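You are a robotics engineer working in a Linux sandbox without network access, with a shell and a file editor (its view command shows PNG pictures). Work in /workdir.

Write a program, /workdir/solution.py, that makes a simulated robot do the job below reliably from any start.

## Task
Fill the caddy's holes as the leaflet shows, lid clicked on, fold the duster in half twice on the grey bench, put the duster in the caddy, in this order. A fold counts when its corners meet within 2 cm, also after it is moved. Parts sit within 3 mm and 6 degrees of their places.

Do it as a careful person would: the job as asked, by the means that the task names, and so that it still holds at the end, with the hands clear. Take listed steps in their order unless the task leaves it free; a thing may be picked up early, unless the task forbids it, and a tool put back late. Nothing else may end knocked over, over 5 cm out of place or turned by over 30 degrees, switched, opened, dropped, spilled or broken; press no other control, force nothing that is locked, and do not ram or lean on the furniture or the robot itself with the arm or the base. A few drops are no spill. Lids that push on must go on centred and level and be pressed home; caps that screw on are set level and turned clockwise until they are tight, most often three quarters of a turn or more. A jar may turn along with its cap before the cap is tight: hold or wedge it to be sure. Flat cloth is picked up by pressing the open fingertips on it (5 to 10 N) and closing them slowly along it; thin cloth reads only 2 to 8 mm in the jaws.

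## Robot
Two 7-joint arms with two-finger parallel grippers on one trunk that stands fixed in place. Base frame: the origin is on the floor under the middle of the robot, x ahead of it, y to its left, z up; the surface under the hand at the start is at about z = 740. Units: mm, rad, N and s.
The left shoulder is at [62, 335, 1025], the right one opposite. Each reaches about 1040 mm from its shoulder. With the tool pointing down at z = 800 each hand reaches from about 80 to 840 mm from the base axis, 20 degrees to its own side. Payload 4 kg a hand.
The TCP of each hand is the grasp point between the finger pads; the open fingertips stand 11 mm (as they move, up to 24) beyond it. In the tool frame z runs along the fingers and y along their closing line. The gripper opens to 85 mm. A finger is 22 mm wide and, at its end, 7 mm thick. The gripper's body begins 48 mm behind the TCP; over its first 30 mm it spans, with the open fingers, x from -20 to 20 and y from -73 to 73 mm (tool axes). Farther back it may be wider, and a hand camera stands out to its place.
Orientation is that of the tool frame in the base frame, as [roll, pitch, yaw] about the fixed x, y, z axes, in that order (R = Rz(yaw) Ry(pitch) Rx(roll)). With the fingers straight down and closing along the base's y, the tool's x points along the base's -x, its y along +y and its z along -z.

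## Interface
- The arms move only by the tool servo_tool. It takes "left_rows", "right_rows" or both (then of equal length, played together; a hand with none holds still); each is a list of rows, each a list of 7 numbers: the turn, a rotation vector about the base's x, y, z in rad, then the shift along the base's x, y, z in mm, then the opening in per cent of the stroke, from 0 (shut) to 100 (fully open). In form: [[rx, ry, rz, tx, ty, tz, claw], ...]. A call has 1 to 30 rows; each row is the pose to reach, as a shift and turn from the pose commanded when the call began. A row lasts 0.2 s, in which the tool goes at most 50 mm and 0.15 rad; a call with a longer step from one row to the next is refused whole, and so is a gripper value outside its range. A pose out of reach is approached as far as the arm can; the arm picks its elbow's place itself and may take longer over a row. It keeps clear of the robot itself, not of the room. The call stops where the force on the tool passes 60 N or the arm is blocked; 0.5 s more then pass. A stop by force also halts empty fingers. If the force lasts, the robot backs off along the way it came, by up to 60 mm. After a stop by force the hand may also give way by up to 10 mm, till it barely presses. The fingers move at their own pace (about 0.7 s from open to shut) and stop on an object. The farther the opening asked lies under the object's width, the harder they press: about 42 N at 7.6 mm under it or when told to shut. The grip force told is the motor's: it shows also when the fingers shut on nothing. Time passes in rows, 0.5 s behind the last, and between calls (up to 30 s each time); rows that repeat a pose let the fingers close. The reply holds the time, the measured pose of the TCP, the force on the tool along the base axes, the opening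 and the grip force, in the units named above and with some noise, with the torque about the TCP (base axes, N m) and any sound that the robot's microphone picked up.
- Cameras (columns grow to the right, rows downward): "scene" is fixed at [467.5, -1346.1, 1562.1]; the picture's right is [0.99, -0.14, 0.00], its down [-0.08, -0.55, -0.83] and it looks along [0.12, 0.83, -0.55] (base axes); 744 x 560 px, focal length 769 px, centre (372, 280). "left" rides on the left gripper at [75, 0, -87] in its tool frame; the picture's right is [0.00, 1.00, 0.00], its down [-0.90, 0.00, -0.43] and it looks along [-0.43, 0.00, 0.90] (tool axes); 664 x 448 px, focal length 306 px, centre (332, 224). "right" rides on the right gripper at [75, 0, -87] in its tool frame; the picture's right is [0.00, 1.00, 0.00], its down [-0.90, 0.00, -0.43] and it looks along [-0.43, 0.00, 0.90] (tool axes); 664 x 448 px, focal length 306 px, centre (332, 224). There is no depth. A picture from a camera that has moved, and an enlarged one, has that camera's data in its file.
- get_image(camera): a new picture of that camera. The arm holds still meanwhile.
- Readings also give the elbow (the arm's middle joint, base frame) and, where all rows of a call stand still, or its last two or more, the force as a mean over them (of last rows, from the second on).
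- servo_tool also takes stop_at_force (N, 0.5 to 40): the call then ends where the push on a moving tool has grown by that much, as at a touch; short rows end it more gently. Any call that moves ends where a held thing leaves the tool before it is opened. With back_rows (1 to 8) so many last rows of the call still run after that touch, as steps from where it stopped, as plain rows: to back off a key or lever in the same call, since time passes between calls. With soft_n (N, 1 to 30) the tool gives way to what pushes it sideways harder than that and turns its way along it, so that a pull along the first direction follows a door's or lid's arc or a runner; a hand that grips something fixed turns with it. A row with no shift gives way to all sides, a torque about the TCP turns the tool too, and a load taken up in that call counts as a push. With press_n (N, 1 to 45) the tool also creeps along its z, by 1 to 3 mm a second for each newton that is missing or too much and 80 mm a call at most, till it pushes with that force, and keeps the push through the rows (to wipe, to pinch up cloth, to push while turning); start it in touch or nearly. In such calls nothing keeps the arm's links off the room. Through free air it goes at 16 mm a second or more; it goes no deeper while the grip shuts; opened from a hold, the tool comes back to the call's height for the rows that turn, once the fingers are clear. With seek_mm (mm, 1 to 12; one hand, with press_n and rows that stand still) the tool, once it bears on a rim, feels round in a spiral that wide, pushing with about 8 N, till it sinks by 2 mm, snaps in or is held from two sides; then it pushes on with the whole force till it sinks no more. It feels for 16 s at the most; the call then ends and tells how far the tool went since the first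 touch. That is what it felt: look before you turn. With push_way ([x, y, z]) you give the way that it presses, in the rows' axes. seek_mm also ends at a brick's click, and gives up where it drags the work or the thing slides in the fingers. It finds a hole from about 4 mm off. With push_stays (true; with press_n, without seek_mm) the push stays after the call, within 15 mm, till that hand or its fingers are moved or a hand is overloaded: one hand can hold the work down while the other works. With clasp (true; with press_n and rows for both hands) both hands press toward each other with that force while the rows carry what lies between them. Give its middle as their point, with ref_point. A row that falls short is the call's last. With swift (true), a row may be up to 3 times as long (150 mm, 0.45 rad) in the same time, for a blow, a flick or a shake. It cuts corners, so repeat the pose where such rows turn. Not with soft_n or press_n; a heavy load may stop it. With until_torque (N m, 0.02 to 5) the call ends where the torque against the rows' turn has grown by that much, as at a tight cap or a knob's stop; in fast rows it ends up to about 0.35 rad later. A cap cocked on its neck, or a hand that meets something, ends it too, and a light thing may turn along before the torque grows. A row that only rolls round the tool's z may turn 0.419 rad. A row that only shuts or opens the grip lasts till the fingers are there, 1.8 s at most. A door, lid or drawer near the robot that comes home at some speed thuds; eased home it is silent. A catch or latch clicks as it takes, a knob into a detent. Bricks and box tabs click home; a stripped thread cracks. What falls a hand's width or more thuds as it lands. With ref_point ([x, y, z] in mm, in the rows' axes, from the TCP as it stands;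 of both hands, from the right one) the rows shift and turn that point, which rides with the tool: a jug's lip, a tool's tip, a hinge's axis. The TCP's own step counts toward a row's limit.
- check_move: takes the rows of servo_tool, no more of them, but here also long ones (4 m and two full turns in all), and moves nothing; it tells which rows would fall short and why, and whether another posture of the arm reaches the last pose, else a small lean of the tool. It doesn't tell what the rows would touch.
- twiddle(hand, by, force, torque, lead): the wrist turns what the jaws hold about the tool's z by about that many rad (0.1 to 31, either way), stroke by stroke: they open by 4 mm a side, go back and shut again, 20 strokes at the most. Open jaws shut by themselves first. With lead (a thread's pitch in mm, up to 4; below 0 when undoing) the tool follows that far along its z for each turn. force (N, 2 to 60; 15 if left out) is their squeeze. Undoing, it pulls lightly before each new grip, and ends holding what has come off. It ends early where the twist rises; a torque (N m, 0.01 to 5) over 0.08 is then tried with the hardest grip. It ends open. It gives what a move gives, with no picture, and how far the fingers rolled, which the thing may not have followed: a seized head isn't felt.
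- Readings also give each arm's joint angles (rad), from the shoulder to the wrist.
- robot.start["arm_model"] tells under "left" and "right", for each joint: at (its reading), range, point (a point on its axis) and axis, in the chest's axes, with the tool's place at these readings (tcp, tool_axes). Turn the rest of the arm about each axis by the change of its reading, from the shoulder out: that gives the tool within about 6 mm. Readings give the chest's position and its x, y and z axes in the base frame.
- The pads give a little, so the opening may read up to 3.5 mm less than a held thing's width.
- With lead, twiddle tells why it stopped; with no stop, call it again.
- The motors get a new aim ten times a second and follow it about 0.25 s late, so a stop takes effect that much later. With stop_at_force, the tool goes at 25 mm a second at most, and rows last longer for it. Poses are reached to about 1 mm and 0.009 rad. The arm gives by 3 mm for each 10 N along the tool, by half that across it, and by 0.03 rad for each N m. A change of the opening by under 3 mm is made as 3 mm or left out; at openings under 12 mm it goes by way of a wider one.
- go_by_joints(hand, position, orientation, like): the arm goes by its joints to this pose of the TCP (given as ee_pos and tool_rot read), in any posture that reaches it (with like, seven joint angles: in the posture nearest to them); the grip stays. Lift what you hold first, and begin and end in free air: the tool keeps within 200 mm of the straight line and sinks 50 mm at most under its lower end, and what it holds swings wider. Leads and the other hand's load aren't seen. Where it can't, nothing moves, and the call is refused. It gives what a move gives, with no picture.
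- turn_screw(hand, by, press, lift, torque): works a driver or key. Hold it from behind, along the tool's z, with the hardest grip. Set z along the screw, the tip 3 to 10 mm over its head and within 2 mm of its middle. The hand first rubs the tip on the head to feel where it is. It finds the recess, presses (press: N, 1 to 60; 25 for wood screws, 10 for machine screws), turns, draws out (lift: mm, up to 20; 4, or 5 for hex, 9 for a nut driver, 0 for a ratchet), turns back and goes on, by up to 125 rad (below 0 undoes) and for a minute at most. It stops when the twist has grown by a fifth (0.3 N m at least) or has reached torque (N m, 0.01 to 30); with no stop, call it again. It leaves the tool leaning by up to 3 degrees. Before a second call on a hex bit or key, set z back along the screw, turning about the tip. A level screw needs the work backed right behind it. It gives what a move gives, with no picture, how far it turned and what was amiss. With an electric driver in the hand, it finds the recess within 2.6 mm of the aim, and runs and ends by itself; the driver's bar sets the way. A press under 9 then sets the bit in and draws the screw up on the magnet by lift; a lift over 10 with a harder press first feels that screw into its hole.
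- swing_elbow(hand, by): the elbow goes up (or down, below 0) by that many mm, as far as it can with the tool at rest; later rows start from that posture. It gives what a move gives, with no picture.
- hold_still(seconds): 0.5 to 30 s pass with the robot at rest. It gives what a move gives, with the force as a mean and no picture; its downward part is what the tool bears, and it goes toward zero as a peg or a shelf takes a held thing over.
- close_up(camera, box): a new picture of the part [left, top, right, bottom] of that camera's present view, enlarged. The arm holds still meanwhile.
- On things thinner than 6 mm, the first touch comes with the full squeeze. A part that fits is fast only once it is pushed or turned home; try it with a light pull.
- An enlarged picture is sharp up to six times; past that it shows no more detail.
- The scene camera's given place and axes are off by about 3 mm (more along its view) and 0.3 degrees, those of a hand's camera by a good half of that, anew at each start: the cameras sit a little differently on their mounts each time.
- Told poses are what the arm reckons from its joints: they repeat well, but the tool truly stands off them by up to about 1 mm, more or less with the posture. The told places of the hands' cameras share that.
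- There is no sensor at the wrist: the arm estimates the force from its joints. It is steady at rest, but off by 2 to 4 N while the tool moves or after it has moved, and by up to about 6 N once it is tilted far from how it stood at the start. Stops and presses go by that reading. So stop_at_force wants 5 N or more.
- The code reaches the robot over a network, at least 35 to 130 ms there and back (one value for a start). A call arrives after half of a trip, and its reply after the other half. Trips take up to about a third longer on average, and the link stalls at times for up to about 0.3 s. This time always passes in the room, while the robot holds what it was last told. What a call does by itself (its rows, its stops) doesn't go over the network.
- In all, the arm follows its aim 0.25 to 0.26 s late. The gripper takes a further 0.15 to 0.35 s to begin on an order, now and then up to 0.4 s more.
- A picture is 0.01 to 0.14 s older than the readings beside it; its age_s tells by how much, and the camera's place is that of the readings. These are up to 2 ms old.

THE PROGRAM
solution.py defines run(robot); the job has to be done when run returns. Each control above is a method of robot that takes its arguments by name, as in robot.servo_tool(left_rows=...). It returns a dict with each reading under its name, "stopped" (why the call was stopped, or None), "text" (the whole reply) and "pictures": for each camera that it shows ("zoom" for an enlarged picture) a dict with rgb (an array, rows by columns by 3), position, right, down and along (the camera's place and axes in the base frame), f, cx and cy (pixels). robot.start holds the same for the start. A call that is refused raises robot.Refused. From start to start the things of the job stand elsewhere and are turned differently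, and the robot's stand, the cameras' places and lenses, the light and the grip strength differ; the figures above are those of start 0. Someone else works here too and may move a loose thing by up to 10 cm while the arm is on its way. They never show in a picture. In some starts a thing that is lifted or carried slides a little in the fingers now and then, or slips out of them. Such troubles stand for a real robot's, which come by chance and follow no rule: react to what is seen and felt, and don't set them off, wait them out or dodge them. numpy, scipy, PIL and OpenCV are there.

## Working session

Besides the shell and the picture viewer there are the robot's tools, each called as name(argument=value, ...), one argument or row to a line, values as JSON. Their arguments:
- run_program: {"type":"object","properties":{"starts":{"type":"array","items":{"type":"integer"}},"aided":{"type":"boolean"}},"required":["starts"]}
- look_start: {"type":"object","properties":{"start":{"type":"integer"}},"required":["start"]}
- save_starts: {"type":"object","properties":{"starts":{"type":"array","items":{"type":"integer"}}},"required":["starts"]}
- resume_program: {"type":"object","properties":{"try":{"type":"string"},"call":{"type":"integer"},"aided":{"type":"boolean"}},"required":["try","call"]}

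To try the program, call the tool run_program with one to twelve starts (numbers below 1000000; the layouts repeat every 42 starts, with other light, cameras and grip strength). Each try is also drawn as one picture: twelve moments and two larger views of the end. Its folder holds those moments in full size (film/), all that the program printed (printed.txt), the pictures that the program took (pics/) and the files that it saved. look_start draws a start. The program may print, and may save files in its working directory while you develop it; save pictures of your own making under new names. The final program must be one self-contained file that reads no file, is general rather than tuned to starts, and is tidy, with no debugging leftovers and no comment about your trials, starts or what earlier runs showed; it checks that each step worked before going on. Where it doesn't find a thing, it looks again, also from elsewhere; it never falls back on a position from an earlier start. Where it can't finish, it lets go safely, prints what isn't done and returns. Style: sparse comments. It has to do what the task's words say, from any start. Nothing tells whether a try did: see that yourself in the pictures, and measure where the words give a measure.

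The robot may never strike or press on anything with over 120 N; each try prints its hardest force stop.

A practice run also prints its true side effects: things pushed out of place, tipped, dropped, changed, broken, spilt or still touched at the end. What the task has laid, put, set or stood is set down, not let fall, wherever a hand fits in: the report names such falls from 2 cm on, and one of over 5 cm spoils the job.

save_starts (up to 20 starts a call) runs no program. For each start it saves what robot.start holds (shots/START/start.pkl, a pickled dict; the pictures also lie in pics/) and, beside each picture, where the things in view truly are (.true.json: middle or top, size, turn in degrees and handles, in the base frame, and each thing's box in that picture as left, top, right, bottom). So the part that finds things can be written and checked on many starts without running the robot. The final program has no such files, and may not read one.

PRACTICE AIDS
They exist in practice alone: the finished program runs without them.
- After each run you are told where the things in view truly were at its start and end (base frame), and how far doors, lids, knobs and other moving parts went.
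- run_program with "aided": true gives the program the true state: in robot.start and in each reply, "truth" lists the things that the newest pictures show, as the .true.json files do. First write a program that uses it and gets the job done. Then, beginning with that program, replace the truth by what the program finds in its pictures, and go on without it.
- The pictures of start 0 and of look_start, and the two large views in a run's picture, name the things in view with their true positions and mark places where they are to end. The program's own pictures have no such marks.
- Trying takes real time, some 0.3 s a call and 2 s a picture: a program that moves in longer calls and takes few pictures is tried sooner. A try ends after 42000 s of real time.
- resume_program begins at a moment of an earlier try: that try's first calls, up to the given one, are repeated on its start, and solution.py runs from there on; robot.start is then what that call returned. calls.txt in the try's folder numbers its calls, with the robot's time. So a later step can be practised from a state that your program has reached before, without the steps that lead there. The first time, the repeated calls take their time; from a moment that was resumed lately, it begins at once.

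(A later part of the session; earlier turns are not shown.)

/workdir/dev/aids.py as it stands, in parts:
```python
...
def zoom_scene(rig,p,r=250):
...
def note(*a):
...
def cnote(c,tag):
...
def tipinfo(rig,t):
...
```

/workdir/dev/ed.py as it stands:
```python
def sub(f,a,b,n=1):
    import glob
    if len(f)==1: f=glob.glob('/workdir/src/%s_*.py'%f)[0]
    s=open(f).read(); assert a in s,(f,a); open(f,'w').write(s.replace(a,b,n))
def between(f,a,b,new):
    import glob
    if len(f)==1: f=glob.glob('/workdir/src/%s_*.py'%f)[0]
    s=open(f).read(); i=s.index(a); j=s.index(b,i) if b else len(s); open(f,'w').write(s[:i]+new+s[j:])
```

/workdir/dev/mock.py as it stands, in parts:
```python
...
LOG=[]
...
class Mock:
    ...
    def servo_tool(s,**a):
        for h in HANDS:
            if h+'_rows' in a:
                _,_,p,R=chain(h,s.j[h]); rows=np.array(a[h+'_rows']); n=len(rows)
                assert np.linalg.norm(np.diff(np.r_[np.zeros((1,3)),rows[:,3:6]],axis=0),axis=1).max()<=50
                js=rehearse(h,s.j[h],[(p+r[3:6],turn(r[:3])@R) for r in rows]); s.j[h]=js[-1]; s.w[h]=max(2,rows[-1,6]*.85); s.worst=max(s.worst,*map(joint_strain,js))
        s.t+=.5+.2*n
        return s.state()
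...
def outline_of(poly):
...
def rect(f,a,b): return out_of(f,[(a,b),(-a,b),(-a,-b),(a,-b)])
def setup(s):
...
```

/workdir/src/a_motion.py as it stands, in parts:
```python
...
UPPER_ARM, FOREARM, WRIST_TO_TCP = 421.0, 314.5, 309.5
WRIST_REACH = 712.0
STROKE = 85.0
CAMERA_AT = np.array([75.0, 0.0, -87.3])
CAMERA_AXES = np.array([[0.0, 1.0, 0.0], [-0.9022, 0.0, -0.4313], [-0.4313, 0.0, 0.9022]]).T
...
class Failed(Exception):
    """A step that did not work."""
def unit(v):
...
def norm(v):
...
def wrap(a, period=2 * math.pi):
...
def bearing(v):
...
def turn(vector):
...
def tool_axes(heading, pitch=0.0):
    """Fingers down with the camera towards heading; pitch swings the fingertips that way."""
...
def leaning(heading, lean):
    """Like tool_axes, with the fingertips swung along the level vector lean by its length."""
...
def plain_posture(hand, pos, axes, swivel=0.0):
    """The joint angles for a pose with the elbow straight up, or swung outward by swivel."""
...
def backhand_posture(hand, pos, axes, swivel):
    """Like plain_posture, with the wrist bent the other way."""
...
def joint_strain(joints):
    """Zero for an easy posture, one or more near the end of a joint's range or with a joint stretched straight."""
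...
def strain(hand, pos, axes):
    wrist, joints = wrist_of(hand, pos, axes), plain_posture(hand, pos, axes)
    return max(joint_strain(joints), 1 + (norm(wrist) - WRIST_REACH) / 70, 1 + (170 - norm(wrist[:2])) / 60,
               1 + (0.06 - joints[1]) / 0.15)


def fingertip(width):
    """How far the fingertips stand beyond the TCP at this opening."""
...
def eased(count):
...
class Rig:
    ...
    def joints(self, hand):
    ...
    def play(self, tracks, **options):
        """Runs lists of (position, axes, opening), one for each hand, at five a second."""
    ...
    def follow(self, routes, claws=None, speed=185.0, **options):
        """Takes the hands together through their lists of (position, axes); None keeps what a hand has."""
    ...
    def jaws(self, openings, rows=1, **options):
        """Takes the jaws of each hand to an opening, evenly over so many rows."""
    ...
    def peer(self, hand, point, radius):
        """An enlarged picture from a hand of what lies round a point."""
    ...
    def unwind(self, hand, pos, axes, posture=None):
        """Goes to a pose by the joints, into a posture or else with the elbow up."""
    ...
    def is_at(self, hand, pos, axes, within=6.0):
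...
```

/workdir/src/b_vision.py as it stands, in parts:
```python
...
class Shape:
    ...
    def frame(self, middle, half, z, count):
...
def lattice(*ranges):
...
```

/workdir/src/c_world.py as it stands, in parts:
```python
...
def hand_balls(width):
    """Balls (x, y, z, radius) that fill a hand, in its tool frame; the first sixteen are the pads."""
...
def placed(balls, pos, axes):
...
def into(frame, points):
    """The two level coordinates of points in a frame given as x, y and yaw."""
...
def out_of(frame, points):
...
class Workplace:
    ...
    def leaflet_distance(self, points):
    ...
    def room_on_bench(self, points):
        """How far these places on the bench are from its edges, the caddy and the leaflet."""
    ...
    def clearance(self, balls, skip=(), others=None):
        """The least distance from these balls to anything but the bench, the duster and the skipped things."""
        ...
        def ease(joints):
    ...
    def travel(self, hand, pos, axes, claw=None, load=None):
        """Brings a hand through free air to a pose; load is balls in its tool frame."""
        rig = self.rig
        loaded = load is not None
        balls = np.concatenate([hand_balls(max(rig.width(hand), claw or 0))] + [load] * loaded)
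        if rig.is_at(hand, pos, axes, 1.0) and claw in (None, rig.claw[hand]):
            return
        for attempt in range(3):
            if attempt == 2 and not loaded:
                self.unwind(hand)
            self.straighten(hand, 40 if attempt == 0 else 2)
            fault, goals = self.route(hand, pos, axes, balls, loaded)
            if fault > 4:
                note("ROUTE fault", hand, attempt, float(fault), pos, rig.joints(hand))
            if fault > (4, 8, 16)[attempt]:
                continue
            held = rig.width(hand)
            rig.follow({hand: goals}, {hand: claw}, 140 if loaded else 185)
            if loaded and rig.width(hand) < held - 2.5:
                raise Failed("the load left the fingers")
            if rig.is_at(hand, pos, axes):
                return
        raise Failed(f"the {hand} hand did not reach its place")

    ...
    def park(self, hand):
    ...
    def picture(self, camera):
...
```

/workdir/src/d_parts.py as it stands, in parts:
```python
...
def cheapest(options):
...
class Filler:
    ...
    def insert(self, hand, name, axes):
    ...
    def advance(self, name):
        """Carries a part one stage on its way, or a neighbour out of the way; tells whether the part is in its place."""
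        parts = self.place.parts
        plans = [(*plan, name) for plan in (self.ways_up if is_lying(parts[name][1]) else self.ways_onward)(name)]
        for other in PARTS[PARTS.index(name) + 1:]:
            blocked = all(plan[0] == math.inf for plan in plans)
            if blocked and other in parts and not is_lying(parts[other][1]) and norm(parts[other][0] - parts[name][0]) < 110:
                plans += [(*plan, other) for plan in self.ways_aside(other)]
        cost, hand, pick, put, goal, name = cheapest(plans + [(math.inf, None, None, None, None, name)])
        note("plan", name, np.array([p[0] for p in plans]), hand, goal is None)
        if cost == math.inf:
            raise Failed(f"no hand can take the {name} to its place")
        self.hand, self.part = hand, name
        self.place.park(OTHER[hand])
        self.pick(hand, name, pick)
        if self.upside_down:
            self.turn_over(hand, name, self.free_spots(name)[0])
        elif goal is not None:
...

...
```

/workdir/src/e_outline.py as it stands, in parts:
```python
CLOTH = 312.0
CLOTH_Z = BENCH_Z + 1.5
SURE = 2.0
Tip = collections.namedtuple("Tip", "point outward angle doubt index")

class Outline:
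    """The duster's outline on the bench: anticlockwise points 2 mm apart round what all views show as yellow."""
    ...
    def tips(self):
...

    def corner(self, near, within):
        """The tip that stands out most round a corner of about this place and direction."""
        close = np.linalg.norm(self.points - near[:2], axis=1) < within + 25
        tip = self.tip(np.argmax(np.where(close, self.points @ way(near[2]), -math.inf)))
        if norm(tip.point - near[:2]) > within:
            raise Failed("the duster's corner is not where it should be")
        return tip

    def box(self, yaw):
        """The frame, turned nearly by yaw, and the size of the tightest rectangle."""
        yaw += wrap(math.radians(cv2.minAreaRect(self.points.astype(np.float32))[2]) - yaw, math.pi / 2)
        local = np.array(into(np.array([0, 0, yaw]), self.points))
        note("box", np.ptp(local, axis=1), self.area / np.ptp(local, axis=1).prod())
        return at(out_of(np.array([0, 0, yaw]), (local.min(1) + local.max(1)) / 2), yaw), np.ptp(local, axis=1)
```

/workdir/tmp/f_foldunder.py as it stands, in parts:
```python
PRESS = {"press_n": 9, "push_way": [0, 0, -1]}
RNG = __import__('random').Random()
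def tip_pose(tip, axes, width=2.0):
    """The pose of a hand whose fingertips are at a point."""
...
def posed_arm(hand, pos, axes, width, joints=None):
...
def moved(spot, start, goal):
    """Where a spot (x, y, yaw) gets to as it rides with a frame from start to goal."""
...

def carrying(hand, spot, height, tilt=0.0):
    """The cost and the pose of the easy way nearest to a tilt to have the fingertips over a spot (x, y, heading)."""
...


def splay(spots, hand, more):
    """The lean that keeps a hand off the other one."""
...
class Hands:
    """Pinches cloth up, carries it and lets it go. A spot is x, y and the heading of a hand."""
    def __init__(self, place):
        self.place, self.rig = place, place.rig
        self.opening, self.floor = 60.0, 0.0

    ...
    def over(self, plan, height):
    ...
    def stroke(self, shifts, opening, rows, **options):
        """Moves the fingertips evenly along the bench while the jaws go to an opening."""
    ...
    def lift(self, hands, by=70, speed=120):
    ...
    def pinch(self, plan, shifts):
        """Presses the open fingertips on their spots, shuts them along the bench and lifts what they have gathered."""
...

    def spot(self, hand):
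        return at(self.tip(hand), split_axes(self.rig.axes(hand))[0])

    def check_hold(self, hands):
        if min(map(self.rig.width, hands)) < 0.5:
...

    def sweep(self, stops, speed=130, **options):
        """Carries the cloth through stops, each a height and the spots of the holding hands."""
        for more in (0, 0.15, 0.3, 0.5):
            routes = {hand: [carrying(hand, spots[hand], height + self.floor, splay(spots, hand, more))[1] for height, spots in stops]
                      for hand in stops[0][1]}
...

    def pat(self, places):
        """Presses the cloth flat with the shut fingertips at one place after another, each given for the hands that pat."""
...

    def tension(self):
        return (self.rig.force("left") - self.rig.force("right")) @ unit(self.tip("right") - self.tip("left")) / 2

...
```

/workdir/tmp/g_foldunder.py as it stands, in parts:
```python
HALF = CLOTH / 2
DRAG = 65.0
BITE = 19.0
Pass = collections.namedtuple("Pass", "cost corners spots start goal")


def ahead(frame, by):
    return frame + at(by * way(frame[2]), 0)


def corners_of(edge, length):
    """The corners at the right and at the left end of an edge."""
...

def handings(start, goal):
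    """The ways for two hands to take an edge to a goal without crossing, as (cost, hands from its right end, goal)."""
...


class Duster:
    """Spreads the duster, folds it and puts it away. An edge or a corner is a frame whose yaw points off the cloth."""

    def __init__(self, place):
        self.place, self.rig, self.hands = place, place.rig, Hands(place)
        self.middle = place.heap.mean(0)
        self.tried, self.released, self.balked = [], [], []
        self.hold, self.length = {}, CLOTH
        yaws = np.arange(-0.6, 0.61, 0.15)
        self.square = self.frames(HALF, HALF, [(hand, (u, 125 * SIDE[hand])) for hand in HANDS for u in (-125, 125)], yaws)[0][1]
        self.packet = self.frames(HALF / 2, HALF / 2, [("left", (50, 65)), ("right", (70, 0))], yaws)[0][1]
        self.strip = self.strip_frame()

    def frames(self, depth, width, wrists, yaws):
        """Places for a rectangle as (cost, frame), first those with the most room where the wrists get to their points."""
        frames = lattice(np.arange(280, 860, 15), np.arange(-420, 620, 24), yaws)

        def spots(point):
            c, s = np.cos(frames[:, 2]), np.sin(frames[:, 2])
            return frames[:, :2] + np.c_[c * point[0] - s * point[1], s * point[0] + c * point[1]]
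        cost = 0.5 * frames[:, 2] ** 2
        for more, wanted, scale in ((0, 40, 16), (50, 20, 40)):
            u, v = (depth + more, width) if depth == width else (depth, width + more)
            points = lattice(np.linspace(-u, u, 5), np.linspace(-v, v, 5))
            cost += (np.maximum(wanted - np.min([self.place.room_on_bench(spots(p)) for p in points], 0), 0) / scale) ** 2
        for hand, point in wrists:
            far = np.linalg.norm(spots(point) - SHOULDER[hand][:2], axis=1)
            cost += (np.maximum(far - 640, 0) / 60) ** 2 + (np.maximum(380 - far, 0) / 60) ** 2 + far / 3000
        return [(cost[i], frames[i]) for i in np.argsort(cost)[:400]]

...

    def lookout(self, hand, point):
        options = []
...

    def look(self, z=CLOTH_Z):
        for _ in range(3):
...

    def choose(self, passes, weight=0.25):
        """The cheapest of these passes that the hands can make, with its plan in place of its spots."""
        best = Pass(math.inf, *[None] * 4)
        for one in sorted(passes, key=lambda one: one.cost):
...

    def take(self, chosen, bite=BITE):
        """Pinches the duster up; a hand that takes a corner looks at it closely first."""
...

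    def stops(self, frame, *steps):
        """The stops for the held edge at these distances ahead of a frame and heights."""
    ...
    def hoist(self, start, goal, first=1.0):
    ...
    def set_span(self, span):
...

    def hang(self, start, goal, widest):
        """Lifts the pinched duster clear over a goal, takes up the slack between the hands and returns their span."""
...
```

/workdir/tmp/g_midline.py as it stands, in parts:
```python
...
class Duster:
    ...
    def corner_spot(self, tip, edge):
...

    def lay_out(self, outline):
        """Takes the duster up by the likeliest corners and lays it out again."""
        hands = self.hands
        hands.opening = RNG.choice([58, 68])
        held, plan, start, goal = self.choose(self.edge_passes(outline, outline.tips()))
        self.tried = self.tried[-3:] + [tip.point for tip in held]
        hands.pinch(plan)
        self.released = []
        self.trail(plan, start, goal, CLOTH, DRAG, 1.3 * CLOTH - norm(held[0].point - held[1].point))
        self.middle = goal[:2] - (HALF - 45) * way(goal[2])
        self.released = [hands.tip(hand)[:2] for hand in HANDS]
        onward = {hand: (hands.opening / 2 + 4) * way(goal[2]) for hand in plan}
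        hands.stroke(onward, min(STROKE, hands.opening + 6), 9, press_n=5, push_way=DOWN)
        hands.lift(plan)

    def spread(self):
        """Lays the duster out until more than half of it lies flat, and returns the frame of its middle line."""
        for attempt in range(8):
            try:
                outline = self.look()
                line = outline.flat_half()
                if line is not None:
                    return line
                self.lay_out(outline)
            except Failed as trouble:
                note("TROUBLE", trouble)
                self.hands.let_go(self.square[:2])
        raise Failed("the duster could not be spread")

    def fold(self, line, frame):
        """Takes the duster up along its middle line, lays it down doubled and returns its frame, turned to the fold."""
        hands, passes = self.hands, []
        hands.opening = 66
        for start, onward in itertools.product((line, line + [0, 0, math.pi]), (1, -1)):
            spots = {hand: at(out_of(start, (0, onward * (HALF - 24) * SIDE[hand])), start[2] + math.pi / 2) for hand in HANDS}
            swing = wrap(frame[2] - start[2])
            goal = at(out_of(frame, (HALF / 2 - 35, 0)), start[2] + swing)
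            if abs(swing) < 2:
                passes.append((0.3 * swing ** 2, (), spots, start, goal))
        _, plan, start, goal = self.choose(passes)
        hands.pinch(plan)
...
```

```bash
cd /workdir && rm src/g_duster.py && cat > src/g_brink.py <<'E'
INSET = 14.0
OVERHANG = 22.0
FORWARD = np.array([1.0, 0.0])


def rolled(axes, angle):
    """A tool orientation with its fingertips swung away from the robot."""
    return turn([0, -angle, 0]) @ axes


class Brink:
    """Work at the bench's front edge, where a finger gets under all layers of the cloth that stands out over it.

    A step is the forward shift and the height of the nearer fingertip from a hand's point, and the hand's tilt.
    """

    def __init__(self, hands):
        self.hands, self.place, self.rig = hands, hands.place, hands.rig
        bench = self.place.bench
        self.x = bench[0] - BENCH_HALF[0] + bench[1] * bench[2]
        self.upright, self.points = {}, {}
        lanes = itertools.product(np.arange(-100, 201, 10), (0.5, 0.45, 0.4), np.arange(-0.2, 0.31, 0.05))
        self.y, self.tilt, self.slant = min(lanes, key=lambda lane: self.lane_cost(*lane))

    def pose(self, hand, step, width=2.0):
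        forward, height, tilt = step
        axes = rolled(self.upright[hand], tilt)
        tip = at(self.points[hand] + forward * FORWARD, BENCH_Z + height)
        return tip + width / 2 * rolled(np.eye(3), tilt)[:, 0] - fingertip(width) * axes[:, 2], axes

    def pair_up(self, middle, slant):
        self.upright = {hand: leaning(SIDE[hand] * math.pi / 2, (0, slant)) for hand in HANDS}
        self.points = {hand: middle + np.array([0, (HALF / 2 - INSET) * SIDE[hand]]) for hand in HANDS}

    def effort(self, steps):
        poses = [(hand, *self.pose(hand, step)) for hand in self.points for step in steps]
        worst = max(strain(*pose) for pose in poses)
        if worst > 1.1:
            return 50 * worst
        room = min(self.place.clearance(placed(hand_balls(70), pos, axes)) for _, pos, axes in poses)
        return 2 * worst ** 4 + max(0, 15 - room) / 4

    def lane_cost(self, y, tilt, slant):
        self.pair_up(np.array([self.x, y]), slant)
        room = self.place.room_on_bench(lattice(np.linspace(40, CLOTH, 7), (-HALF / 2, HALF / 2)) + [self.x, y]).min()
        return self.effort([(-7, 5, tilt)]) + 12 * (0.5 - tilt) + 4 * abs(slant) + abs(y) / 300 + (max(0, 35 - room) / 18) ** 2

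    def go(self, *steps, width=0.0, speed=70):
        routes = {hand: [self.pose(hand, step, max(width, 2)) for step in steps] for hand in self.points}
        self.rig.follow(routes, dict.fromkeys(routes, width), speed)
        if not all(self.rig.is_at(hand, *poses[-1], 12) for hand, poses in routes.items()):
            raise Failed("the hands did not reach their places")

    def easy(self, forward, height, tilt):
        """The step with the tilt nearest to this one that the arms reach with ease."""
        def cost(step):
            return abs(step[2] - tilt) + 2 * max(strain(hand, *self.pose(hand, step)) for hand in self.points) ** 6
        return min(((forward, height, other) for other in np.arange(-0.6, 0.61, 0.05)), key=cost)

    @contextlib.contextmanager
    def side_by_side(self):
        """Has both hands over the edge with their cameras outward and their wrists bent backward, which lets them tilt both ways."""
        rig, self.points = self.rig, {}
        apart = {hand: (at((430, 230 * SIDE[hand]), 960), leaning(SIDE[hand] * math.pi / 2, 0.15 * FORWARD)) for hand in HANDS}
        self.hands.go({hand: (pos, tool_axes(0.0)) for hand, (pos, _) in apart.items()}, 4)
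        try:
            for hand, pose in apart.items():
                rig.unwind(hand, *pose, backhand_posture(hand, *pose, 0.4))
            self.pair_up(np.array([self.x, self.y]), self.slant)
            self.go(self.easy(40, 110, 0.2), width=4, speed=185)
            yield
        finally:
            if rig.claw["left"] == 0:
                with contextlib.suppress(Failed):
                    self.pair_up(np.array([self.x, self.y]), self.slant)
                    self.go(self.easy(60, 120, 0.2), self.easy(200, 30, 0))
                rig.jaws(dict.fromkeys(HANDS, 40), 3)
            rig.follow({hand: [(at(rig.pos(hand), max(rig.pos(hand)[2], 860)), None), pose] for hand, pose in apart.items()})
            for hand, (pos, _) in apart.items():
                rig.unwind(hand, pos, tool_axes(0.0))

    def draw(self, edge, inset, overhang):
        """Slides the cloth with the shut fingertips until an edge of it stands out over the bench's."""
        rig, goal = self.rig, np.array([self.x - overhang, self.y, math.pi])
        shift = at(goal - edge, wrap(goal[2] - edge[2]))

        def poses(frame, height):
            spin = turn((frame[2] - math.pi) * UP)
            return {hand: tip_pose(at(out_of(frame, (-inset, -62 * SIDE[hand])), BENCH_Z + height), spin @ rolled(axes, 0.15))
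                    for hand, axes in self.upright.items()}
        for height, speed in ((60, 185), (12, 80), (4, 14)):
            rig.follow({hand: [pose] for hand, pose in poses(edge, height).items()}, dict.fromkeys(HANDS, 4), speed)
        rig.jaws(dict.fromkeys(HANDS, 4), **LIGHT_PRESS)
        sunk = {hand: rig.pos(hand)[2] - pos[2] for hand, (pos, _) in poses(edge, 4).items()}
        rows = [poses(edge + t * shift, 4) for t in [*eased(3 + int(norm(shift * [1, 1, 250]) / 9)), 1]]
        rig.play({hand: [(row[hand][0] + sunk[hand] * UP, row[hand][1], 4) for row in rows] for hand in HANDS}, **LIGHT_PRESS)
        self.hands.lift(HANDS, 40)

    def crease(self, edge):
        """Presses a folded edge flat."""
        for aside in (-16, 5, 26):
            self.points = {hand: out_of(edge, (-10, -aside - 61 * SIDE[hand])) for hand in HANDS}
            self.go((0, 40, 0.1), width=4, speed=185)
            self.go(*[(0, height, 0.1) for height in (8, 0, 0, 40)], width=4, speed=80)

    def sight(self, hand, point, z, radius=70):
        return Outline([self.rig.peer(hand, at(point, z), radius)], point[:2], z, 300)

    def scoop(self, depth, rise, droop, tilt):
        """Raises the overhanging edge at the hands' points with the nearer fingers and shuts the others on it."""
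        width = min(STROKE, (depth + droop + 4) / math.sin(tilt))
        forward, low = depth * math.sin(tilt), -depth * math.cos(tilt)
        self.go((forward - 22, 25, tilt), (forward - 14, low - droop / 2, tilt), (forward - 2, low - droop, tilt), width=width)
        rows = [((forward + max(h, 0) ** 2 / 150 + min(h, 15) / 8, low + h, tilt), width, width) for h in np.linspace(-droop, rise, 12)]
        (forward, height, _), count = rows[-1][0], int(width / 3.3)
        for row in range(count + 3):
            asked, now = np.interp((row + 1, row - 0.5), (0, count), (width, 0))
            rows.append(((forward + max(0, 5 - now / 2), height + max(0, 3 - now / 4), tilt), max(now, 2), asked))
        for some in (rows[:12], rows[12:]):
            self.rig.play({hand: [(*self.pose(hand, step, now), asked) for step, now, asked in some] for hand in self.points})
        if max(map(self.rig.width, self.points)) > 8:
            self.rig.jaws(dict.fromkeys(self.points, 0), 4)
        widths = list(map(self.rig.width, self.points))
        note("scooped", widths)
        if min(widths) < 0.5 or max(widths) > 8:
            self.go((forward + 12, height + 6, tilt), width=30)
            self.go((-10, height - 6, tilt), (-20, height + 30, tilt), width=width)
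            raise Failed("the duster's edge did not come into the jaws")

    def turn_over(self, length):
        """Takes the overhanging end of a strip by its corners and lays them on those of the other end."""
        depth, near = 16.0, np.array([self.x - OVERHANG, self.y, math.pi])
        self.pair_up(near[:2], self.slant)
        self.go((-15, 25, self.tilt), width=70, speed=120)
        for hand, corner in zip(HANDS, corners_of(near, HALF)):
            self.points[hand] = self.sight(hand, corner, BENCH_Z - 3).corner(corner, 30) - [0, INSET * SIDE[hand]]
        note("near", *self.points.values())
        if max(point[0] for point in self.points.values()) > self.x - 12:
            raise Failed("the duster does not stand out over the edge")
        self.scoop(depth, 17, 14, self.tilt)
        span = self.points["left"][1] - self.points["right"][1]
        self.points = {hand: np.array([self.x, self.y + span / 2 * SIDE[hand]]) for hand in HANDS}
        self.go((-5, 80, 0.3), (-20, 180, 0.05), (30, 155, 0), speed=90)
        self.hands.check_hold(HANDS)
        cnote(self, "high")
        far = np.array([self.x + length - 140, self.y, 0])
        corners = {hand: self.sight(hand, corner, CLOTH_Z, 90).corner(corner, 55) for hand, corner in zip(HANDS[::-1], corners_of(far, HALF))}
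        note("far", *corners.values())
        return corners, span, depth

    def lay_on(self, corners, span, depth, leader):
        """Lays the held end on these corners, the leading hand's most exactly."""
        side = corners[leader][1] - INSET * SIDE[leader]
        self.points = {hand: np.array([corners[hand][0] - depth - 13, side + (hand != leader) * span * SIDE[hand]]) for hand in HANDS}
        last = self.easy(0, 20, -0.6)
        self.go(self.easy(-65, 110, -0.3), (-20, 55, last[2]), last)
        self.hands.release(HANDS, FORWARD, depth)

    def take_spine(self, hand, slant, depth):
        """Takes the overhanging fold of the packet by its middle and lifts it until it hangs."""
        self.upright = {hand: leaning(-SIDE[hand] * math.pi / 2, (0, slant))}
        self.points = {hand: np.array([self.x - OVERHANG, self.y])}
        high = self.pose(hand, (30, 150, 0.5), STROKE)
        self.place.park(OTHER[hand])
        self.rig.unwind(hand, *high, plain_posture(hand, *high, 0.3))
        self.go((-15, 35, 0.5), width=STROKE, speed=120)
        edge = self.sight(hand, self.points[hand] + 20 * FORWARD, CLOTH_Z + 1, 90).points
        edge = edge[np.abs(edge[:, 1] - self.y) < 11, 0]
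        if not len(edge) or abs(edge.min() - self.x + 30) > 14:
            raise Failed("the duster does not stand out over the edge")
        self.points[hand][0] = edge.min()
        self.scoop(depth, 52, 10, 0.5)
        self.points[hand][0] = self.x
        self.go((25, 80, 0.3), self.easy(80, 150, 0.1), self.easy(100, 225, 0), speed=90)
        self.hands.check_hold([hand])
E
python3 - <<'E'
import sys; sys.path.insert(0,'dev')
from ed import *
old=open('tmp/g_foldunder.py').read()
def part(a,b): return old[old.index(a):old.index(b)]
s='''DRAG = 65.0
OPENING = 62.0
SPINE_DEPTH = 26.0
Pass = collections.namedtuple("Pass", "cost spots start goal")


'''+part('def handings','class Duster')+'''class Duster:
    """Spreads the duster, folds it and puts it away. An edge is a frame whose yaw points off the cloth."""

    def __init__(self, place):
        self.place, self.rig, self.hands = place, place.rig, Hands(place)
        self.middle = place.heap.mean(0)
        self.tried, self.released, self.balked = [], [], []
        self.hold, self.length, self.open_side = {}, CLOTH, None
        self.brink = Brink(self.hands)
        self.square = self.room_to_spread()

    def room_to_spread(self):
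        """The frame on the bench where the spread duster has the most room within easy reach."""
        frames = lattice(np.arange(280, 860, 15), np.arange(-420, 620, 24), np.arange(-0.6, 0.61, 0.15))

        def spots(point):
            c, s = np.cos(frames[:, 2]), np.sin(frames[:, 2])
            return frames[:, :2] + np.c_[c * point[0] - s * point[1], s * point[0] + c * point[1]]
        cost = 0.5 * frames[:, 2] ** 2
        for more, wanted, scale in ((0, 40, 16), (50, 20, 40)):
            points = lattice(np.linspace(-HALF - more, HALF + more, 5), np.linspace(-HALF, HALF, 5))
            cost += (np.maximum(wanted - np.min([self.place.room_on_bench(spots(p)) for p in points], 0), 0) / scale) ** 2
        for hand, forward in itertools.product(HANDS, (-125, 125)):
            far = np.linalg.norm(spots((forward, 125 * SIDE[hand])) - SHOULDER[hand][:2], axis=1)
            cost += (np.maximum(far - 640, 0) / 60) ** 2 + (np.maximum(380 - far, 0) / 60) ** 2 + far / 3000
        return frames[np.argmin(cost)]

'''+part('    def lookout','    def look(')+'''    def look(self):
        """The duster's outline in two wide views and in two close ones."""
        for _ in range(3):
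            aim = self.middle
            self.hands.go({hand: self.lookout(hand, aim) for hand in HANDS}, STROKE)
            outline = Outline([self.place.picture(hand) for hand in HANDS], aim)
            self.middle = outline.middle
            if outline.whole and norm(outline.middle - aim) < 70 or norm(outline.middle - aim) < 20:
                break
        radius = np.linalg.norm(outline.points - self.middle, axis=1).max() + 15
        close = Outline([self.rig.peer(hand, at(self.middle, CLOTH_Z), radius) for hand in HANDS], self.middle)
        cnote(self, "LOOK area %.2f" % (close.area / CLOTH ** 2))
        return outline, close

    def doubt(self, tip):
        return tip.doubt + 0.7 * sum(norm(tip.point - spot) < 55 for spot in self.tried)

    def edge_passes(self, outline):
        """Ways to take the duster by what may be neighbouring corners and lay it out."""
        for first, second in itertools.permutations(outline.tips(), 2):
            chord = norm(second.point - first.point)
            start = at((first.point + second.point) / 2, bearing(second.point - first.point) - math.pi / 2)
            beyond = into(start, outline.points)[0]
            if chord < 160 or beyond.max() > 30 - beyond.min():
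                continue
            skew = abs(wrap(first.outward - start[2] + math.pi / 4)) + abs(wrap(second.outward - start[2] - math.pi / 4))
            again = all(any(norm(tip.point - spot) < 80 for spot in self.released) for tip in (first, second))
            cost = self.doubt(first) + self.doubt(second) + 0.4 * skew + max(0, 280 - chord) / 22 + beyond.max() / 50
            cost += 2.5 * (chord > CLOTH + 15) + 3 * again
            for hands, yaw in ((HANDS[::-1], self.square[2]), (HANDS, self.square[2] + math.pi)):
                swing = wrap(yaw - start[2])
                spots = {hand: corner_spot(tip, start[2]) for hand, tip in zip(hands, (first, second))}
                if abs(swing) < 1.9:
                    yield Pass(cost + 0.1 * swing ** 2, spots, start, ahead(at(self.square, start[2] + swing), HALF - 55))

'''+part('    def choose','    def take(').replace('*[None] * 4','None, None, None')+'''    def take(self, chosen, slack):
        """Pinches the duster up, drawing the hands together by slack."""
        hands, plan = self.hands, chosen.spots
        note("PASS", "".join(h[0] for h in plan), chosen.cost, 0, [tipinfo(self.rig, s[0]) for s in plan.values()], "|", chosen.start, chosen.goal)
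        self.balked += [(hand, spot) for hand, (spot, _) in plan.items()]
        hands.go({**PARK, **hands.over(plan, 70)}, hands.opening)
        middle = np.mean([spot[:2] for spot, _ in plan.values()], 0)
        hands.pinch(plan, {hand: slack * unit(middle - spot[:2]) for hand, (spot, _) in plan.items()})
        cnote(self, "lifted")
        self.balked = []
        self.hold = {hand: moved(at(hands.tip(hand), spot[2]), chosen.start, np.zeros(3)) for hand, (spot, _) in plan.items()}

'''+part('    def stops','    def hang(')+'''    def lay_out(self, outline):
        """Takes the duster up by its likeliest corners, takes up the slack between them and trails it onto the bench."""
        hands = self.hands
        hands.opening, self.length = OPENING, CLOTH - OPENING - 8
        chosen = self.choose(self.edge_passes(outline))
        self.tried = self.tried[-3:] + [spot[:2] for spot, _ in chosen.spots.values()]
        self.take(chosen, 6)
        self.tried, self.released = [], []
        first, rest = ahead(chosen.goal, -self.length - DRAG), 0.86 * self.length
        self.hoist(at((chosen.start[:2] + self.middle) / 2, chosen.start[2]), first, 0.6)
        for _ in range(5):
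            if hands.span() < 345 and hands.tension() < 2.6:
                self.set_span(min(350, hands.span() + 70))
                hands.sweep(self.stops(first, (0, self.length + 35)), 20, stop_at_force=6)
        note("span", hands.span(), hands.tension())
        self.set_span(hands.span() - 2 * max(0, hands.tension() - 2.5))
        hands.sweep(self.stops(chosen.goal, (-self.length - DRAG, self.length + 8), (-rest - 0.3 * DRAG, rest), (-22, 20), (0, 4)), 100)
        self.middle = self.square[:2]
        self.released = [hands.tip(hand)[:2] for hand in HANDS]
        hands.stroke(dict.fromkeys(HANDS, (OPENING / 2 + 4) * way(chosen.goal[2])), OPENING + 6, 9, **LIGHT_PRESS)
        hands.lift(HANDS)

    def middle_passes(self, outline, square):
        """Ways to take the flat duster by a middle line and lay it doubled with one end to the bench's front edge."""
        for quarter in range(4):
            start = square + [0, 0, quarter * math.pi / 2]
            ends = [at(out_of(start, (np.mean(outline.extent(start, v)), v)), start[2] + math.pi / 2) for v in (28 - HALF, HALF - 28)]
            for back, aside, yaw, side in itertools.product((20, 70), (0, 60, 120), (-0.3, 0, 0.3), (1, -1)):
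                strip = ahead(np.array([self.brink.x + back + 100 * abs(yaw), self.brink.y + aside, yaw]), HALF)
                edge = ahead(strip + [0, 0, side * math.pi / 2], HALF / 2)
                room = self.place.room_on_bench(out_of(edge, lattice(np.linspace(-HALF - 45, 10, 4), np.linspace(-HALF, HALF, 5)))).min()
                cost = back / 200 + aside / 200 + 2 * abs(yaw) + (max(0, 20 - room) / 14) ** 2
                for more, hands, goal in handings(start, edge):
                    yield Pass(cost + more + self.dev_swing * abs(goal[2] - start[2]), dict(zip(hands, ends)), start, goal)

    def fold(self, outline, square):
        """Lifts the duster by its middle line and trails it onto the bench doubled."""
        hands = self.hands
        hands.opening, self.length = RNG.choice([60, 72, 84]), 120.0
        self.length = HALF - hands.opening / 2
        self.dev_swing = RNG.choice([-0.5, 0.5])
        chosen = self.choose(self.middle_passes(outline, square), 0.5)
        note("X fold", hands.opening, abs(chosen.goal[2] - chosen.start[2]))
        self.take(chosen, 0)
        self.released = []
        self.hoist(chosen.start, ahead(chosen.goal, -200))
        cnote(self, "hang")
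        depth = HALF - self.length
        hands.sweep(self.stops(chosen.goal, (-200, self.length + 15), (-150, self.length - 20)), 80)
        hands.sweep(self.stops(chosen.goal, (-depth - 40, 45), (-depth - 8, 16)), 80, -0.3 * way(chosen.goal[2]))
        self.middle = ahead(chosen.goal, -HALF / 2)[:2]
        self.open_side = "right" if math.sin(chosen.goal[2]) > 0 else "left"
        hands.release(HANDS, way(chosen.goal[2]), depth)

    def fold_again(self, strip, length):
        with self.brink.side_by_side():
            self.middle = np.array([self.brink.x + 110, self.brink.y])
            self.brink.draw(ahead(strip + [0, 0, math.pi], length / 2), 50, OVERHANG)
            cnote(self, "drawn")
            self.brink.lay_on(*self.brink.turn_over(length), self.open_side)

    def tray_routes(self):
        """Ways to trail the hanging packet over a wall into the tray, as (cost, hand, slant, direction, poses)."""
        brink, tray, length = self.brink, out_of(self.place.caddy, TRAY_MIDDLE), HALF - 6 - SPINE_DEPTH
        steps = [(-130, length + 95, 0), (-130, length + 12, 0), (-95, length - 2, 0), (-40, length - 45, -0.1),
                 (25, 50, -0.4), (76 - SPINE_DEPTH, 22, -0.5)]
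        for hand, slant in itertools.product(HANDS, np.arange(-0.4, 0.41, 0.1)):
            brink.upright = {hand: leaning(-SIDE[hand] * math.pi / 2, (0, slant))}
            brink.points = {hand: np.array([brink.x, brink.y])}
            first = brink.effort([(10, 32, 0.5)]) + 3 * abs(slant)
            for quarter, face in itertools.product((0, 2, 3) * (first < 4), (0, math.pi)):
                yaw = self.place.caddy[2] + quarter * math.pi / 2
                cost, poses = first + 0.1 * face, []
                for forward, height, wanted in steps:
                    tip, options = at(tray + forward * way(yaw), CADDY_FLOOR + height), []
                    for tilt in np.arange(-0.5, 0.51, 0.1):
                        axes = turn(yaw * UP) @ rolled(turn(face * UP) @ brink.upright[hand], tilt)
                        pos = tip - fingertip(2) * axes[:, 2]
                        options.append((abs(tilt - wanted) + 2 * strain(hand, pos, axes) ** 6, pos, axes))
                    more, *pose = cheapest(options)
                    cost += more / 2 + max(0, 12 - self.place.clearance(posed_arm(hand, *pose, 26))) / 3
                    poses.append(tuple(pose))
                hem = out_of(at(tray, yaw), lattice((-160,), (-80, 0, 80), (TRAY_TOP + 10, TRAY_TOP + 150)))
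                yield cost + max(0, 15 - self.place.leaflet_distance(hem).min()) / 5, hand, slant, way(yaw), poses

    def stow(self, packet, length):
        """Takes the folded duster by its last fold and lays it in the tray."""
        place, brink, rig, spine = self.place, self.brink, self.rig, ahead(packet + [0, 0, math.pi], length / 2)
        with brink.side_by_side():
            self.middle = np.array([brink.x + 60, brink.y])
            brink.crease(spine)
            brink.draw(ahead(spine, 3), 26, 27)
            cnote(self, "drawn")
        cost, hand, slant, direction, poses = cheapest(self.tray_routes())
        note("X stow", cost, hand, slant, direction, poses[0][1][:2, 1] @ direction)
        brink.take_spine(hand, slant, SPINE_DEPTH)
        cnote(self, "hang")
        zoom_scene(rig, self.hands.tip(hand) - 70 * UP, 110)
        below = (self.hands.tip(hand) + lattice((0,), (-60, 0, 60), (-110, -60, -10)) - rig.pos(hand)) @ rig.axes(hand)
        place.travel(hand, *poses[0], load=np.c_[below, np.full(len(below), 18)])
        self.middle = out_of(place.caddy, TRAY_MIDDLE)
        rig.follow({hand: poses[1:]}, speed=60)
        self.hands.release([hand], direction, SPINE_DEPTH - 10, 14)
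'''
open('src/h_duster.py','w').write(s)
sub('f','''PRESS = {"press_n": 9, "push_way": [0, 0, -1]}''','''PRESS = {"press_n": 10, "push_way": [0, 0, -1]}
LIGHT_PRESS = {**PRESS, "press_n": 5}''')
sub('f','def carrying(',part('def ahead','def handings')+'''def corner_spot(tip, edge):
    """Where to pinch a corner so that the ridge runs along the held edge."""
    side = math.copysign(math.pi / 4, wrap(tip.outward - edge))
    return at(tip.point - 39 * way(tip.outward - side) - 22 * way(tip.outward + side), tip.outward + side)


def carrying(''')
sub('f','def sweep(self, stops, speed=130, **options)','def sweep(self, stops, speed=130, tilt=0.0, **options)')
sub('f','splay(spots, hand, more))[1]','tilt + splay(spots, hand, more))[1]')
sub('f','height + self.floor','height'); sub('f','self.opening, self.floor = 60.0, 0.0','self.opening = 60.0')
between('f','    def pat(','    def tension','''    def release(self, hands, direction, depth, rise=4):
        """Lets a held edge slide off the leading fingers and wipes it down with the others."""
        steps = (0, 0), (0, 0), (0, 1), (3, 4), (depth + 15, rise), (depth + 20, 80)
        routes = {hand: [(self.rig.pos(hand) + at(forward * direction, up), None) for forward, up in steps] for hand in hands}
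        self.rig.follow(routes, dict.fromkeys(hands, 26), 40)

    def span(self):
        return norm(self.tip("left") - self.tip("right"))

''')
between('f','    def spot(self','    def check_hold','')
sub('e','CLOTH = 312.0\n','CLOTH = 312.0\nHALF = CLOTH / 2\n'); sub('e','SURE = 2.0\n','')
between('e','    def corner(','    def box(','''    def corner(self, near, within):
        """The point that stands out most round a corner of about this place and direction."""
        close = np.linalg.norm(self.points - near[:2], axis=1) < within + 25
        point = self.points[np.argmax(np.where(close, self.points @ way(near[2]), -math.inf))]
        if norm(point - near[:2]) > within:
            raise Failed("the duster's corner is not where it should be")
        return point

    def extent(self, frame, aside):
        """Where the duster begins and ends along a frame, so far to its left."""
        u, v = into(frame, self.points)
        band = np.abs(v - aside) < 12
        return np.array([np.median(u[band & half]) if (band & half).any() else 0.0 for half in (u < 0, u > 0)])

''')
sub('a','1 + (0.06 - joints[1]) / 0.15)','1 + (0.06 - joints[1]) / 0.15, 1 + (MAST_ROOM - norm((wrist + SHOULDER[hand])[:2])) / 60)')
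sub('a','WRIST_REACH = 712.0\n','WRIST_REACH = 712.0\nMAST_ROOM = 95.0\n')
sub('c','if loaded and rig.width(hand) < held - 2.5:','if loaded and rig.width(hand) < (held - 2.5 if held > 10 else 0.5):')
E
grep -n "def cheapest" -A3 src/*.py; cat > tmp/m1.py <<'E'
import sys; sys.path.insert(0,'/workdir/dev')
from mock import *
import time
class FO:
    def __init__(s,p): s.points=np.array([p[:2]-[25,0]])
    def corner(s,c,w): return c[:2]
def one(s):
    t0=time.time(); p,d=setup(s); stage='fold1'; t1=time.time()-t0; b=d.brink; r=p.rig.robot; W=[]
    b.sight=lambda h,p,*a:FO(p)
    try:
        o=outline_of(rect(d.square,156,156)); d.middle=d.square[:2]
        d.hands.go({hand: d.lookout(hand, d.middle) for hand in HANDS}, STROKE)
        ch=d.choose; C=[]; d.choose=lambda *a:(C.append(ch(*a)),C[-1])[1]
        d.fold(o,d.square); stage='fold2'; W.append(r.worst); r.worst=0
        st=at(d.middle,wrap(C[0].goal[2]+math.pi/2,math.pi))
        d.hands.go({hand: d.lookout(hand, d.middle) for hand in HANDS}, STROKE)
        d.fold_again(st,312); stage='stow'; W.append(r.worst); r.worst=0
        d.stow(np.array([b.x+100,b.y,0]),156); stage='ok'; W.append(r.worst)
    except Failed as e: stage+=' '+str(e)+' '+' | '.join([l for l in LOG if 'FAULT' in l or 'ROUTE' in l][-2:])
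    X=[l[7:] for l in LOG if l.startswith('X')]
    return '%d E%d lane %d %.2f %.2f strip %s %s %s w%s %.0f/%.0fs'%(s,b.x,b.y,b.tilt,b.slant,(st-[b.x+156,b.y,0]) if W else '',X,stage,np.array(W),t1,time.time()-t0)
if __name__=='__main__':
    import multiprocessing as mp
    for r in mp.Pool(2).imap(one,[int(a) for a in sys.argv[1:]] or range(42)): print(' '.join(r.split())[:300])
E
python3 - <<'E'
import sys; sys.path.insert(0,'dev')
from ed import *
sub('dev/mock.py','s.worst=max(s.worst,*map(joint_strain,js))','s.worst=max(s.worst,*(joint_strain(j*[1,1,1,1,1,np.sign(j[5]) if j[5]<-.1 else 1,1]) for j in js))')
E
python3 tmp/m1.py
```

```text
src/d_parts.py:24:def cheapest(options):
src/d_parts.py-25-    return min(options, key=lambda option: option[0])
src/d_parts.py-26-
src/d_parts.py-27-multiprocessing.pool.RemoteTraceback: 
"""
Traceback (most recent call last):
  File "/workdir/tmp/m1.py", line 18, in one
    d.stow(np.array([b.x+100,b.y,0]),156); stage='ok'; W.append(r.worst)
    ~~~~~~^^^^^^^^^^^^^^^^^^^^^^^^^^^^^^^
  File "/workdir/src/h_duster.py", line 218, in stow
    cost, hand, slant, direction, poses = cheapest(self.tray_routes())
                                          ~~~~~~~~^^^^^^^^^^^^^^^^^^^^
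  File "/workdir/src/d_parts.py", line 25, in cheapest
    return min(options, key=lambda option: option[0])
  File "/workdir/src/h_duster.py", line 195, in tray_routes
    for quarter, face in itertools.product((0, 2, 3) * (first < 4), (0, math.pi)):
                                           ~~~~~~~~~~^~~~~~~~~~~~~
TypeError: can't multiply sequence by non-int of type 'numpy.bool'
"""

The above exception was the direct cause of the following exception:

Traceback (most recent call last):
  File "/workdir/tmp/m1.py", line 24, in <module>
    for r in mp.Pool(2).imap(one,[int(a) for a in sys.argv[1:]] or range(42)): print(' '.join(r.split())[:300])
             ~~~~~~~~~~~~~~~^^^^^^^^^^^^^^^^^^^^^^^^^^^^^^^^^^^^^^^^^^^^^^^^^
TypeError: can't multiply sequence by non-int of type 'numpy.bool'
```

```bash
cd /workdir && sed -i 's/for quarter, face in itertools.product((0, 2, 3) \* (first < 4), (0, math.pi)):/for quarter, face in itertools.product((0, 2, 3), (0, math.pi)) if first < 4 else ():/' src/h_duster.py && python3 tmp/m1.py | sed "s/'//g; s/0\.00/0/g"
```

```text
0 E415 lane 0 0.50 -0 strip [20. 0. 0.] [60 1.57, 0.12 right -0 [ 0.3 -1. ] 1.00] ok w[0.5 1.3 1.2] 0/1s
1 E215 lane 0 0.40 -0 strip [20. 0. 0.] [60 1.12, 1.59 right -0.30 [-0.5 0.9] 1.00] ok w[0.9 1.6 2.1] 0/1s
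2 E465 lane 0 0.50 -0 strip [20. 0. 0.] [84 1.57, 0.30 right -0 [1. 0.] 1.00] ok w[0.5 1.3 1.2] 0/1s
3 E215 lane 0 0.40 -0 strip [20. 0. 0.] [84 1.12, 1.77 right -0.30 [-0.9 -0.4] -1.00] ok w[0.4 1.6 1.4] 0/1s
4 E365 lane 0 0.50 -0 strip [20. 0. 0.] [72 1.57, 0.72 right -0 [-1. 0.3] 0.88] ok w[0.5 1.4 1.2] 0/1s
5 E315 lane 0 0.45 -0 strip [20. 0. 0.] [72 1.57, 0.21 right -0 [ 0.9 -0.3] 1.00] ok w[0.5 1.4 1.2] 0/1s
6 E315 lane 0 0.45 -0 strip [20. 0. 0.] [84 0, 0.68 right -0.10 [0.8 0.7] -1.00] ok w[0.5 1.4 1.2] 0/1s
7 E265 lane 0 0.40 -0 strip [20. 0. 0.] [84 0, 0.78 right 0.10 [-1. -0.3] 1.00] ok w[0.5 1.5 2.1] 0/1s
8 E415 lane 0 0.50 -0 strip [20. 0. 0.] [60 1.57, 0.46 right -0 [1. 0.] 1.00] ok w[0.5 1.3 1.2] 0/1s
9 E215 lane 0 0.40 -0 strip [20. 0. 0.] [60 1.27, 1.44 right -0.30 [-1. -0.] 1.00] ok w[0.9 1.6 2.2] 0/1s
10 E315 lane 0 0.45 -0 strip [20. 0. 0.] [60 1.57, 0.30 right -0 [ 1. -0.1] 1.00] ok w[0.5 1.4 1.6] 0/1s
11 E415 lane 0 0.50 -0 strip [20. 0. 0.] [60 1.57, 0.38 right -0 [0.9 0.5] 1.00] ok w[0.5 1.3 1.2] 0/1s
12 E265 lane 0 0.40 -0 strip [20. 0. 0.] [60 0, 0.66 right -0 [-1. -0.2] 1.00] ok w[0.5 1.5 1.3] 0/1s
13 E365 lane 0 0.50 -0 strip [20. 0. 0.] [60 1.57, 0.08 right -0 [1. 0.1] 1.00] ok w[0.5 1.4 1.3] 0/1s
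14 E415 lane 0 0.50 -0 strip [20. 0. 0.] [60 1.57, 0.49 right -0 [ 0.9 -0.5] 1.00] ok w[0.5 1.3 1.3] 0/1s
15 E465 lane 0 0.50 -0 strip [20. 0. 0.] [60 1.57, 0.08 right -0 [ 0.3 -1. ] 1.00] ok w[0.5 1.3 1.2] 0/1s
16 E315 lane 0 0.45 -0 strip [20. 0. 0.] [72 0, 0.36 right 0.10 [ 1. -0.] 1.00] ok w[0.5 1.4 1.2] 0/1s
17 E315 lane 0 0.45 -0 strip [20. 0. 0.] [72 0, 0.20 right -0 [ 1. -0.] 1.00] ok w[1. 1.4 1.6] 0/1s
18 E215 lane 0 0.40 -0 strip [20. 0. 0.] [72 1.12, 1.14 right -0.30 [ 0.3 -0.9] 1.00] ok w[0.4 1.6 1.4] 0/1s
19 E265 lane 0 0.40 -0 strip [20. 0. 0.] [72 1.42, 1.14 right -0 [-0.7 -0.7] 1.00] ok w[0.9 1.5 1.3] 0/1s
20 E365 lane 40 0.50 0.10 strip [20. 0. 0.] [72 1.57, 0.38 right -0 [ 1. -0.2] 1.00] ok w[1.3 1.5 1.4] 0/1s
21 E315 lane 0 0.45 -0 strip [20. 0. 0.] [72 1.57, 0.38 right -0 [0.8 0.5] -1.00] ok w[0.5 1.4 1.2] 0/1s
22 E365 lane 40 0.50 0.10 strip [20. 0. 0.] [60 1.57, 0.32 right -0 [ 1. -0.2] 1.00] ok w[1.3 1.5 1.2] 0/1s
23 E315 lane 0 0.45 -0 strip [20. 0. 0.] [60 1.57, 0.17 right -0 [ 1. -0.1] 1.00] ok w[0.5 1.4 1.3] 0/1s
24 E365 lane 100 0.50 0.25 strip [20. 60. 0.] [60 0, 0.31 right -0 [1. 0.1] 1.00] ok w[0.8 2.1 1.2] 0/1s
25 E415 lane 0 0.50 -0 strip [20. 0. 0.] [60 1.57, 0.36 right -0 [ 0.7 -0.7] 1.00] ok w[0.5 1.3 1.2] 0/1s
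26 E365 lane 0 0.50 -0 strip [20. 0. 0.] [84 1.42, 0.42 right -0 [ 1. -0.] 1.00] ok w[0.5 1.4 1.2] 0/1s
27 E315 lane 0 0.45 -0 strip [20. 0. 0.] [60 0, 0.78 right -0 [ 0.5 -0.9] 1.00] ok w[0.5 1.4 1.2] 0/1s
28 E365 lane 0 0.50 -0 strip [20. 0. 0.] [84 1.57, 0.19 right -0 [ 0.7 -0.7] 1.00] ok w[0.5 1.4 1.4] 0/1s
29 E265 lane 0 0.40 -0 strip [20. 0. 0.] [72 0, 1.14 right -0 [-0.9 -0.5] 1.00] ok w[0.5 1.5 1.5] 0/1s
30 E365 lane 0 0.50 -0 strip [20. 0. 0.] [60 1.57, 0.31 right -0 [1. 0.3] 1.00] ok w[0.5 1.4 1.2] 0/1s
31 E265 lane 50 0.40 0.15 strip [20. 0. 0.] [60 1.27, 0.88 right -0 [ 0.9 -0.5] 1.00] ok w[0.9 1.8 1.3] 0/1s
32 E265 lane 0 0.40 -0 strip [20. 0. 0.] [72 0, 0.67 right -0 [-1. -0.1] 1.00] ok w[0.9 1.5 1.3] 0/1s
33 E465 lane 0 0.50 -0 strip [20. 0. 0.] [72 1.57, 0.30 right -0 [ 0.8 -0.6] 1.00] ok w[0.5 1.3 1.2] 0/1s
34 E315 lane 0 0.45 -0 strip [20. 0. 0.] [60 0, 0.37 right -0 [0.8 0.6] -1.00] ok w[1. 1.4 1.2] 0/1s
35 E415 lane 0 0.50 -0 strip [20. 60. 0.] [60 1.42, 0.57 right -0 [1. 0.2] 1.00] ok w[0.5 1.3 1.2] 0/1s
36 E315 lane -50 0.50 -0.15 strip [20. 0. 0.] [72 1.57, 0.12 left -0 [1. 0.1] -1.00] ok w[1. 1.7 1.3] 0/1s
37 E315 lane 0 0.45 -0 strip [20. 0. 0.] [72 0, 0.21 right -0 [ 1. -0.3] 1.00] ok w[0.5 1.4 1.2] 0/1s
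38 E315 lane 0 0.45 -0 strip [20. 0. 0.] [72 1.57, 0.30 right -0 [1. 0.1] 1.00] ok w[0.5 1.4 1.2] 0/1s
39 E215 lane 0 0.40 -0 strip [20. 0. 0.] [60 1.12, 1.50 right -0.30 [-1. 0.2] -1.00] ok w[0.4 1.6 1.4] 0/1s
40 E365 lane 0 0.50 -0 strip [20. 0. 0.] [60 1.57, 0.23 right -0 [ 0.8 -0.6] 1.00] ok w[0.5 1.4 1.2] 0/1s
41 E365 lane 0 0.50 -0 strip [20. 0. 0.] [72 1.57, 0.13 right -0 [1. 0.] 1.00] ok w[0.5 1.4 1.2] 0/1s
```

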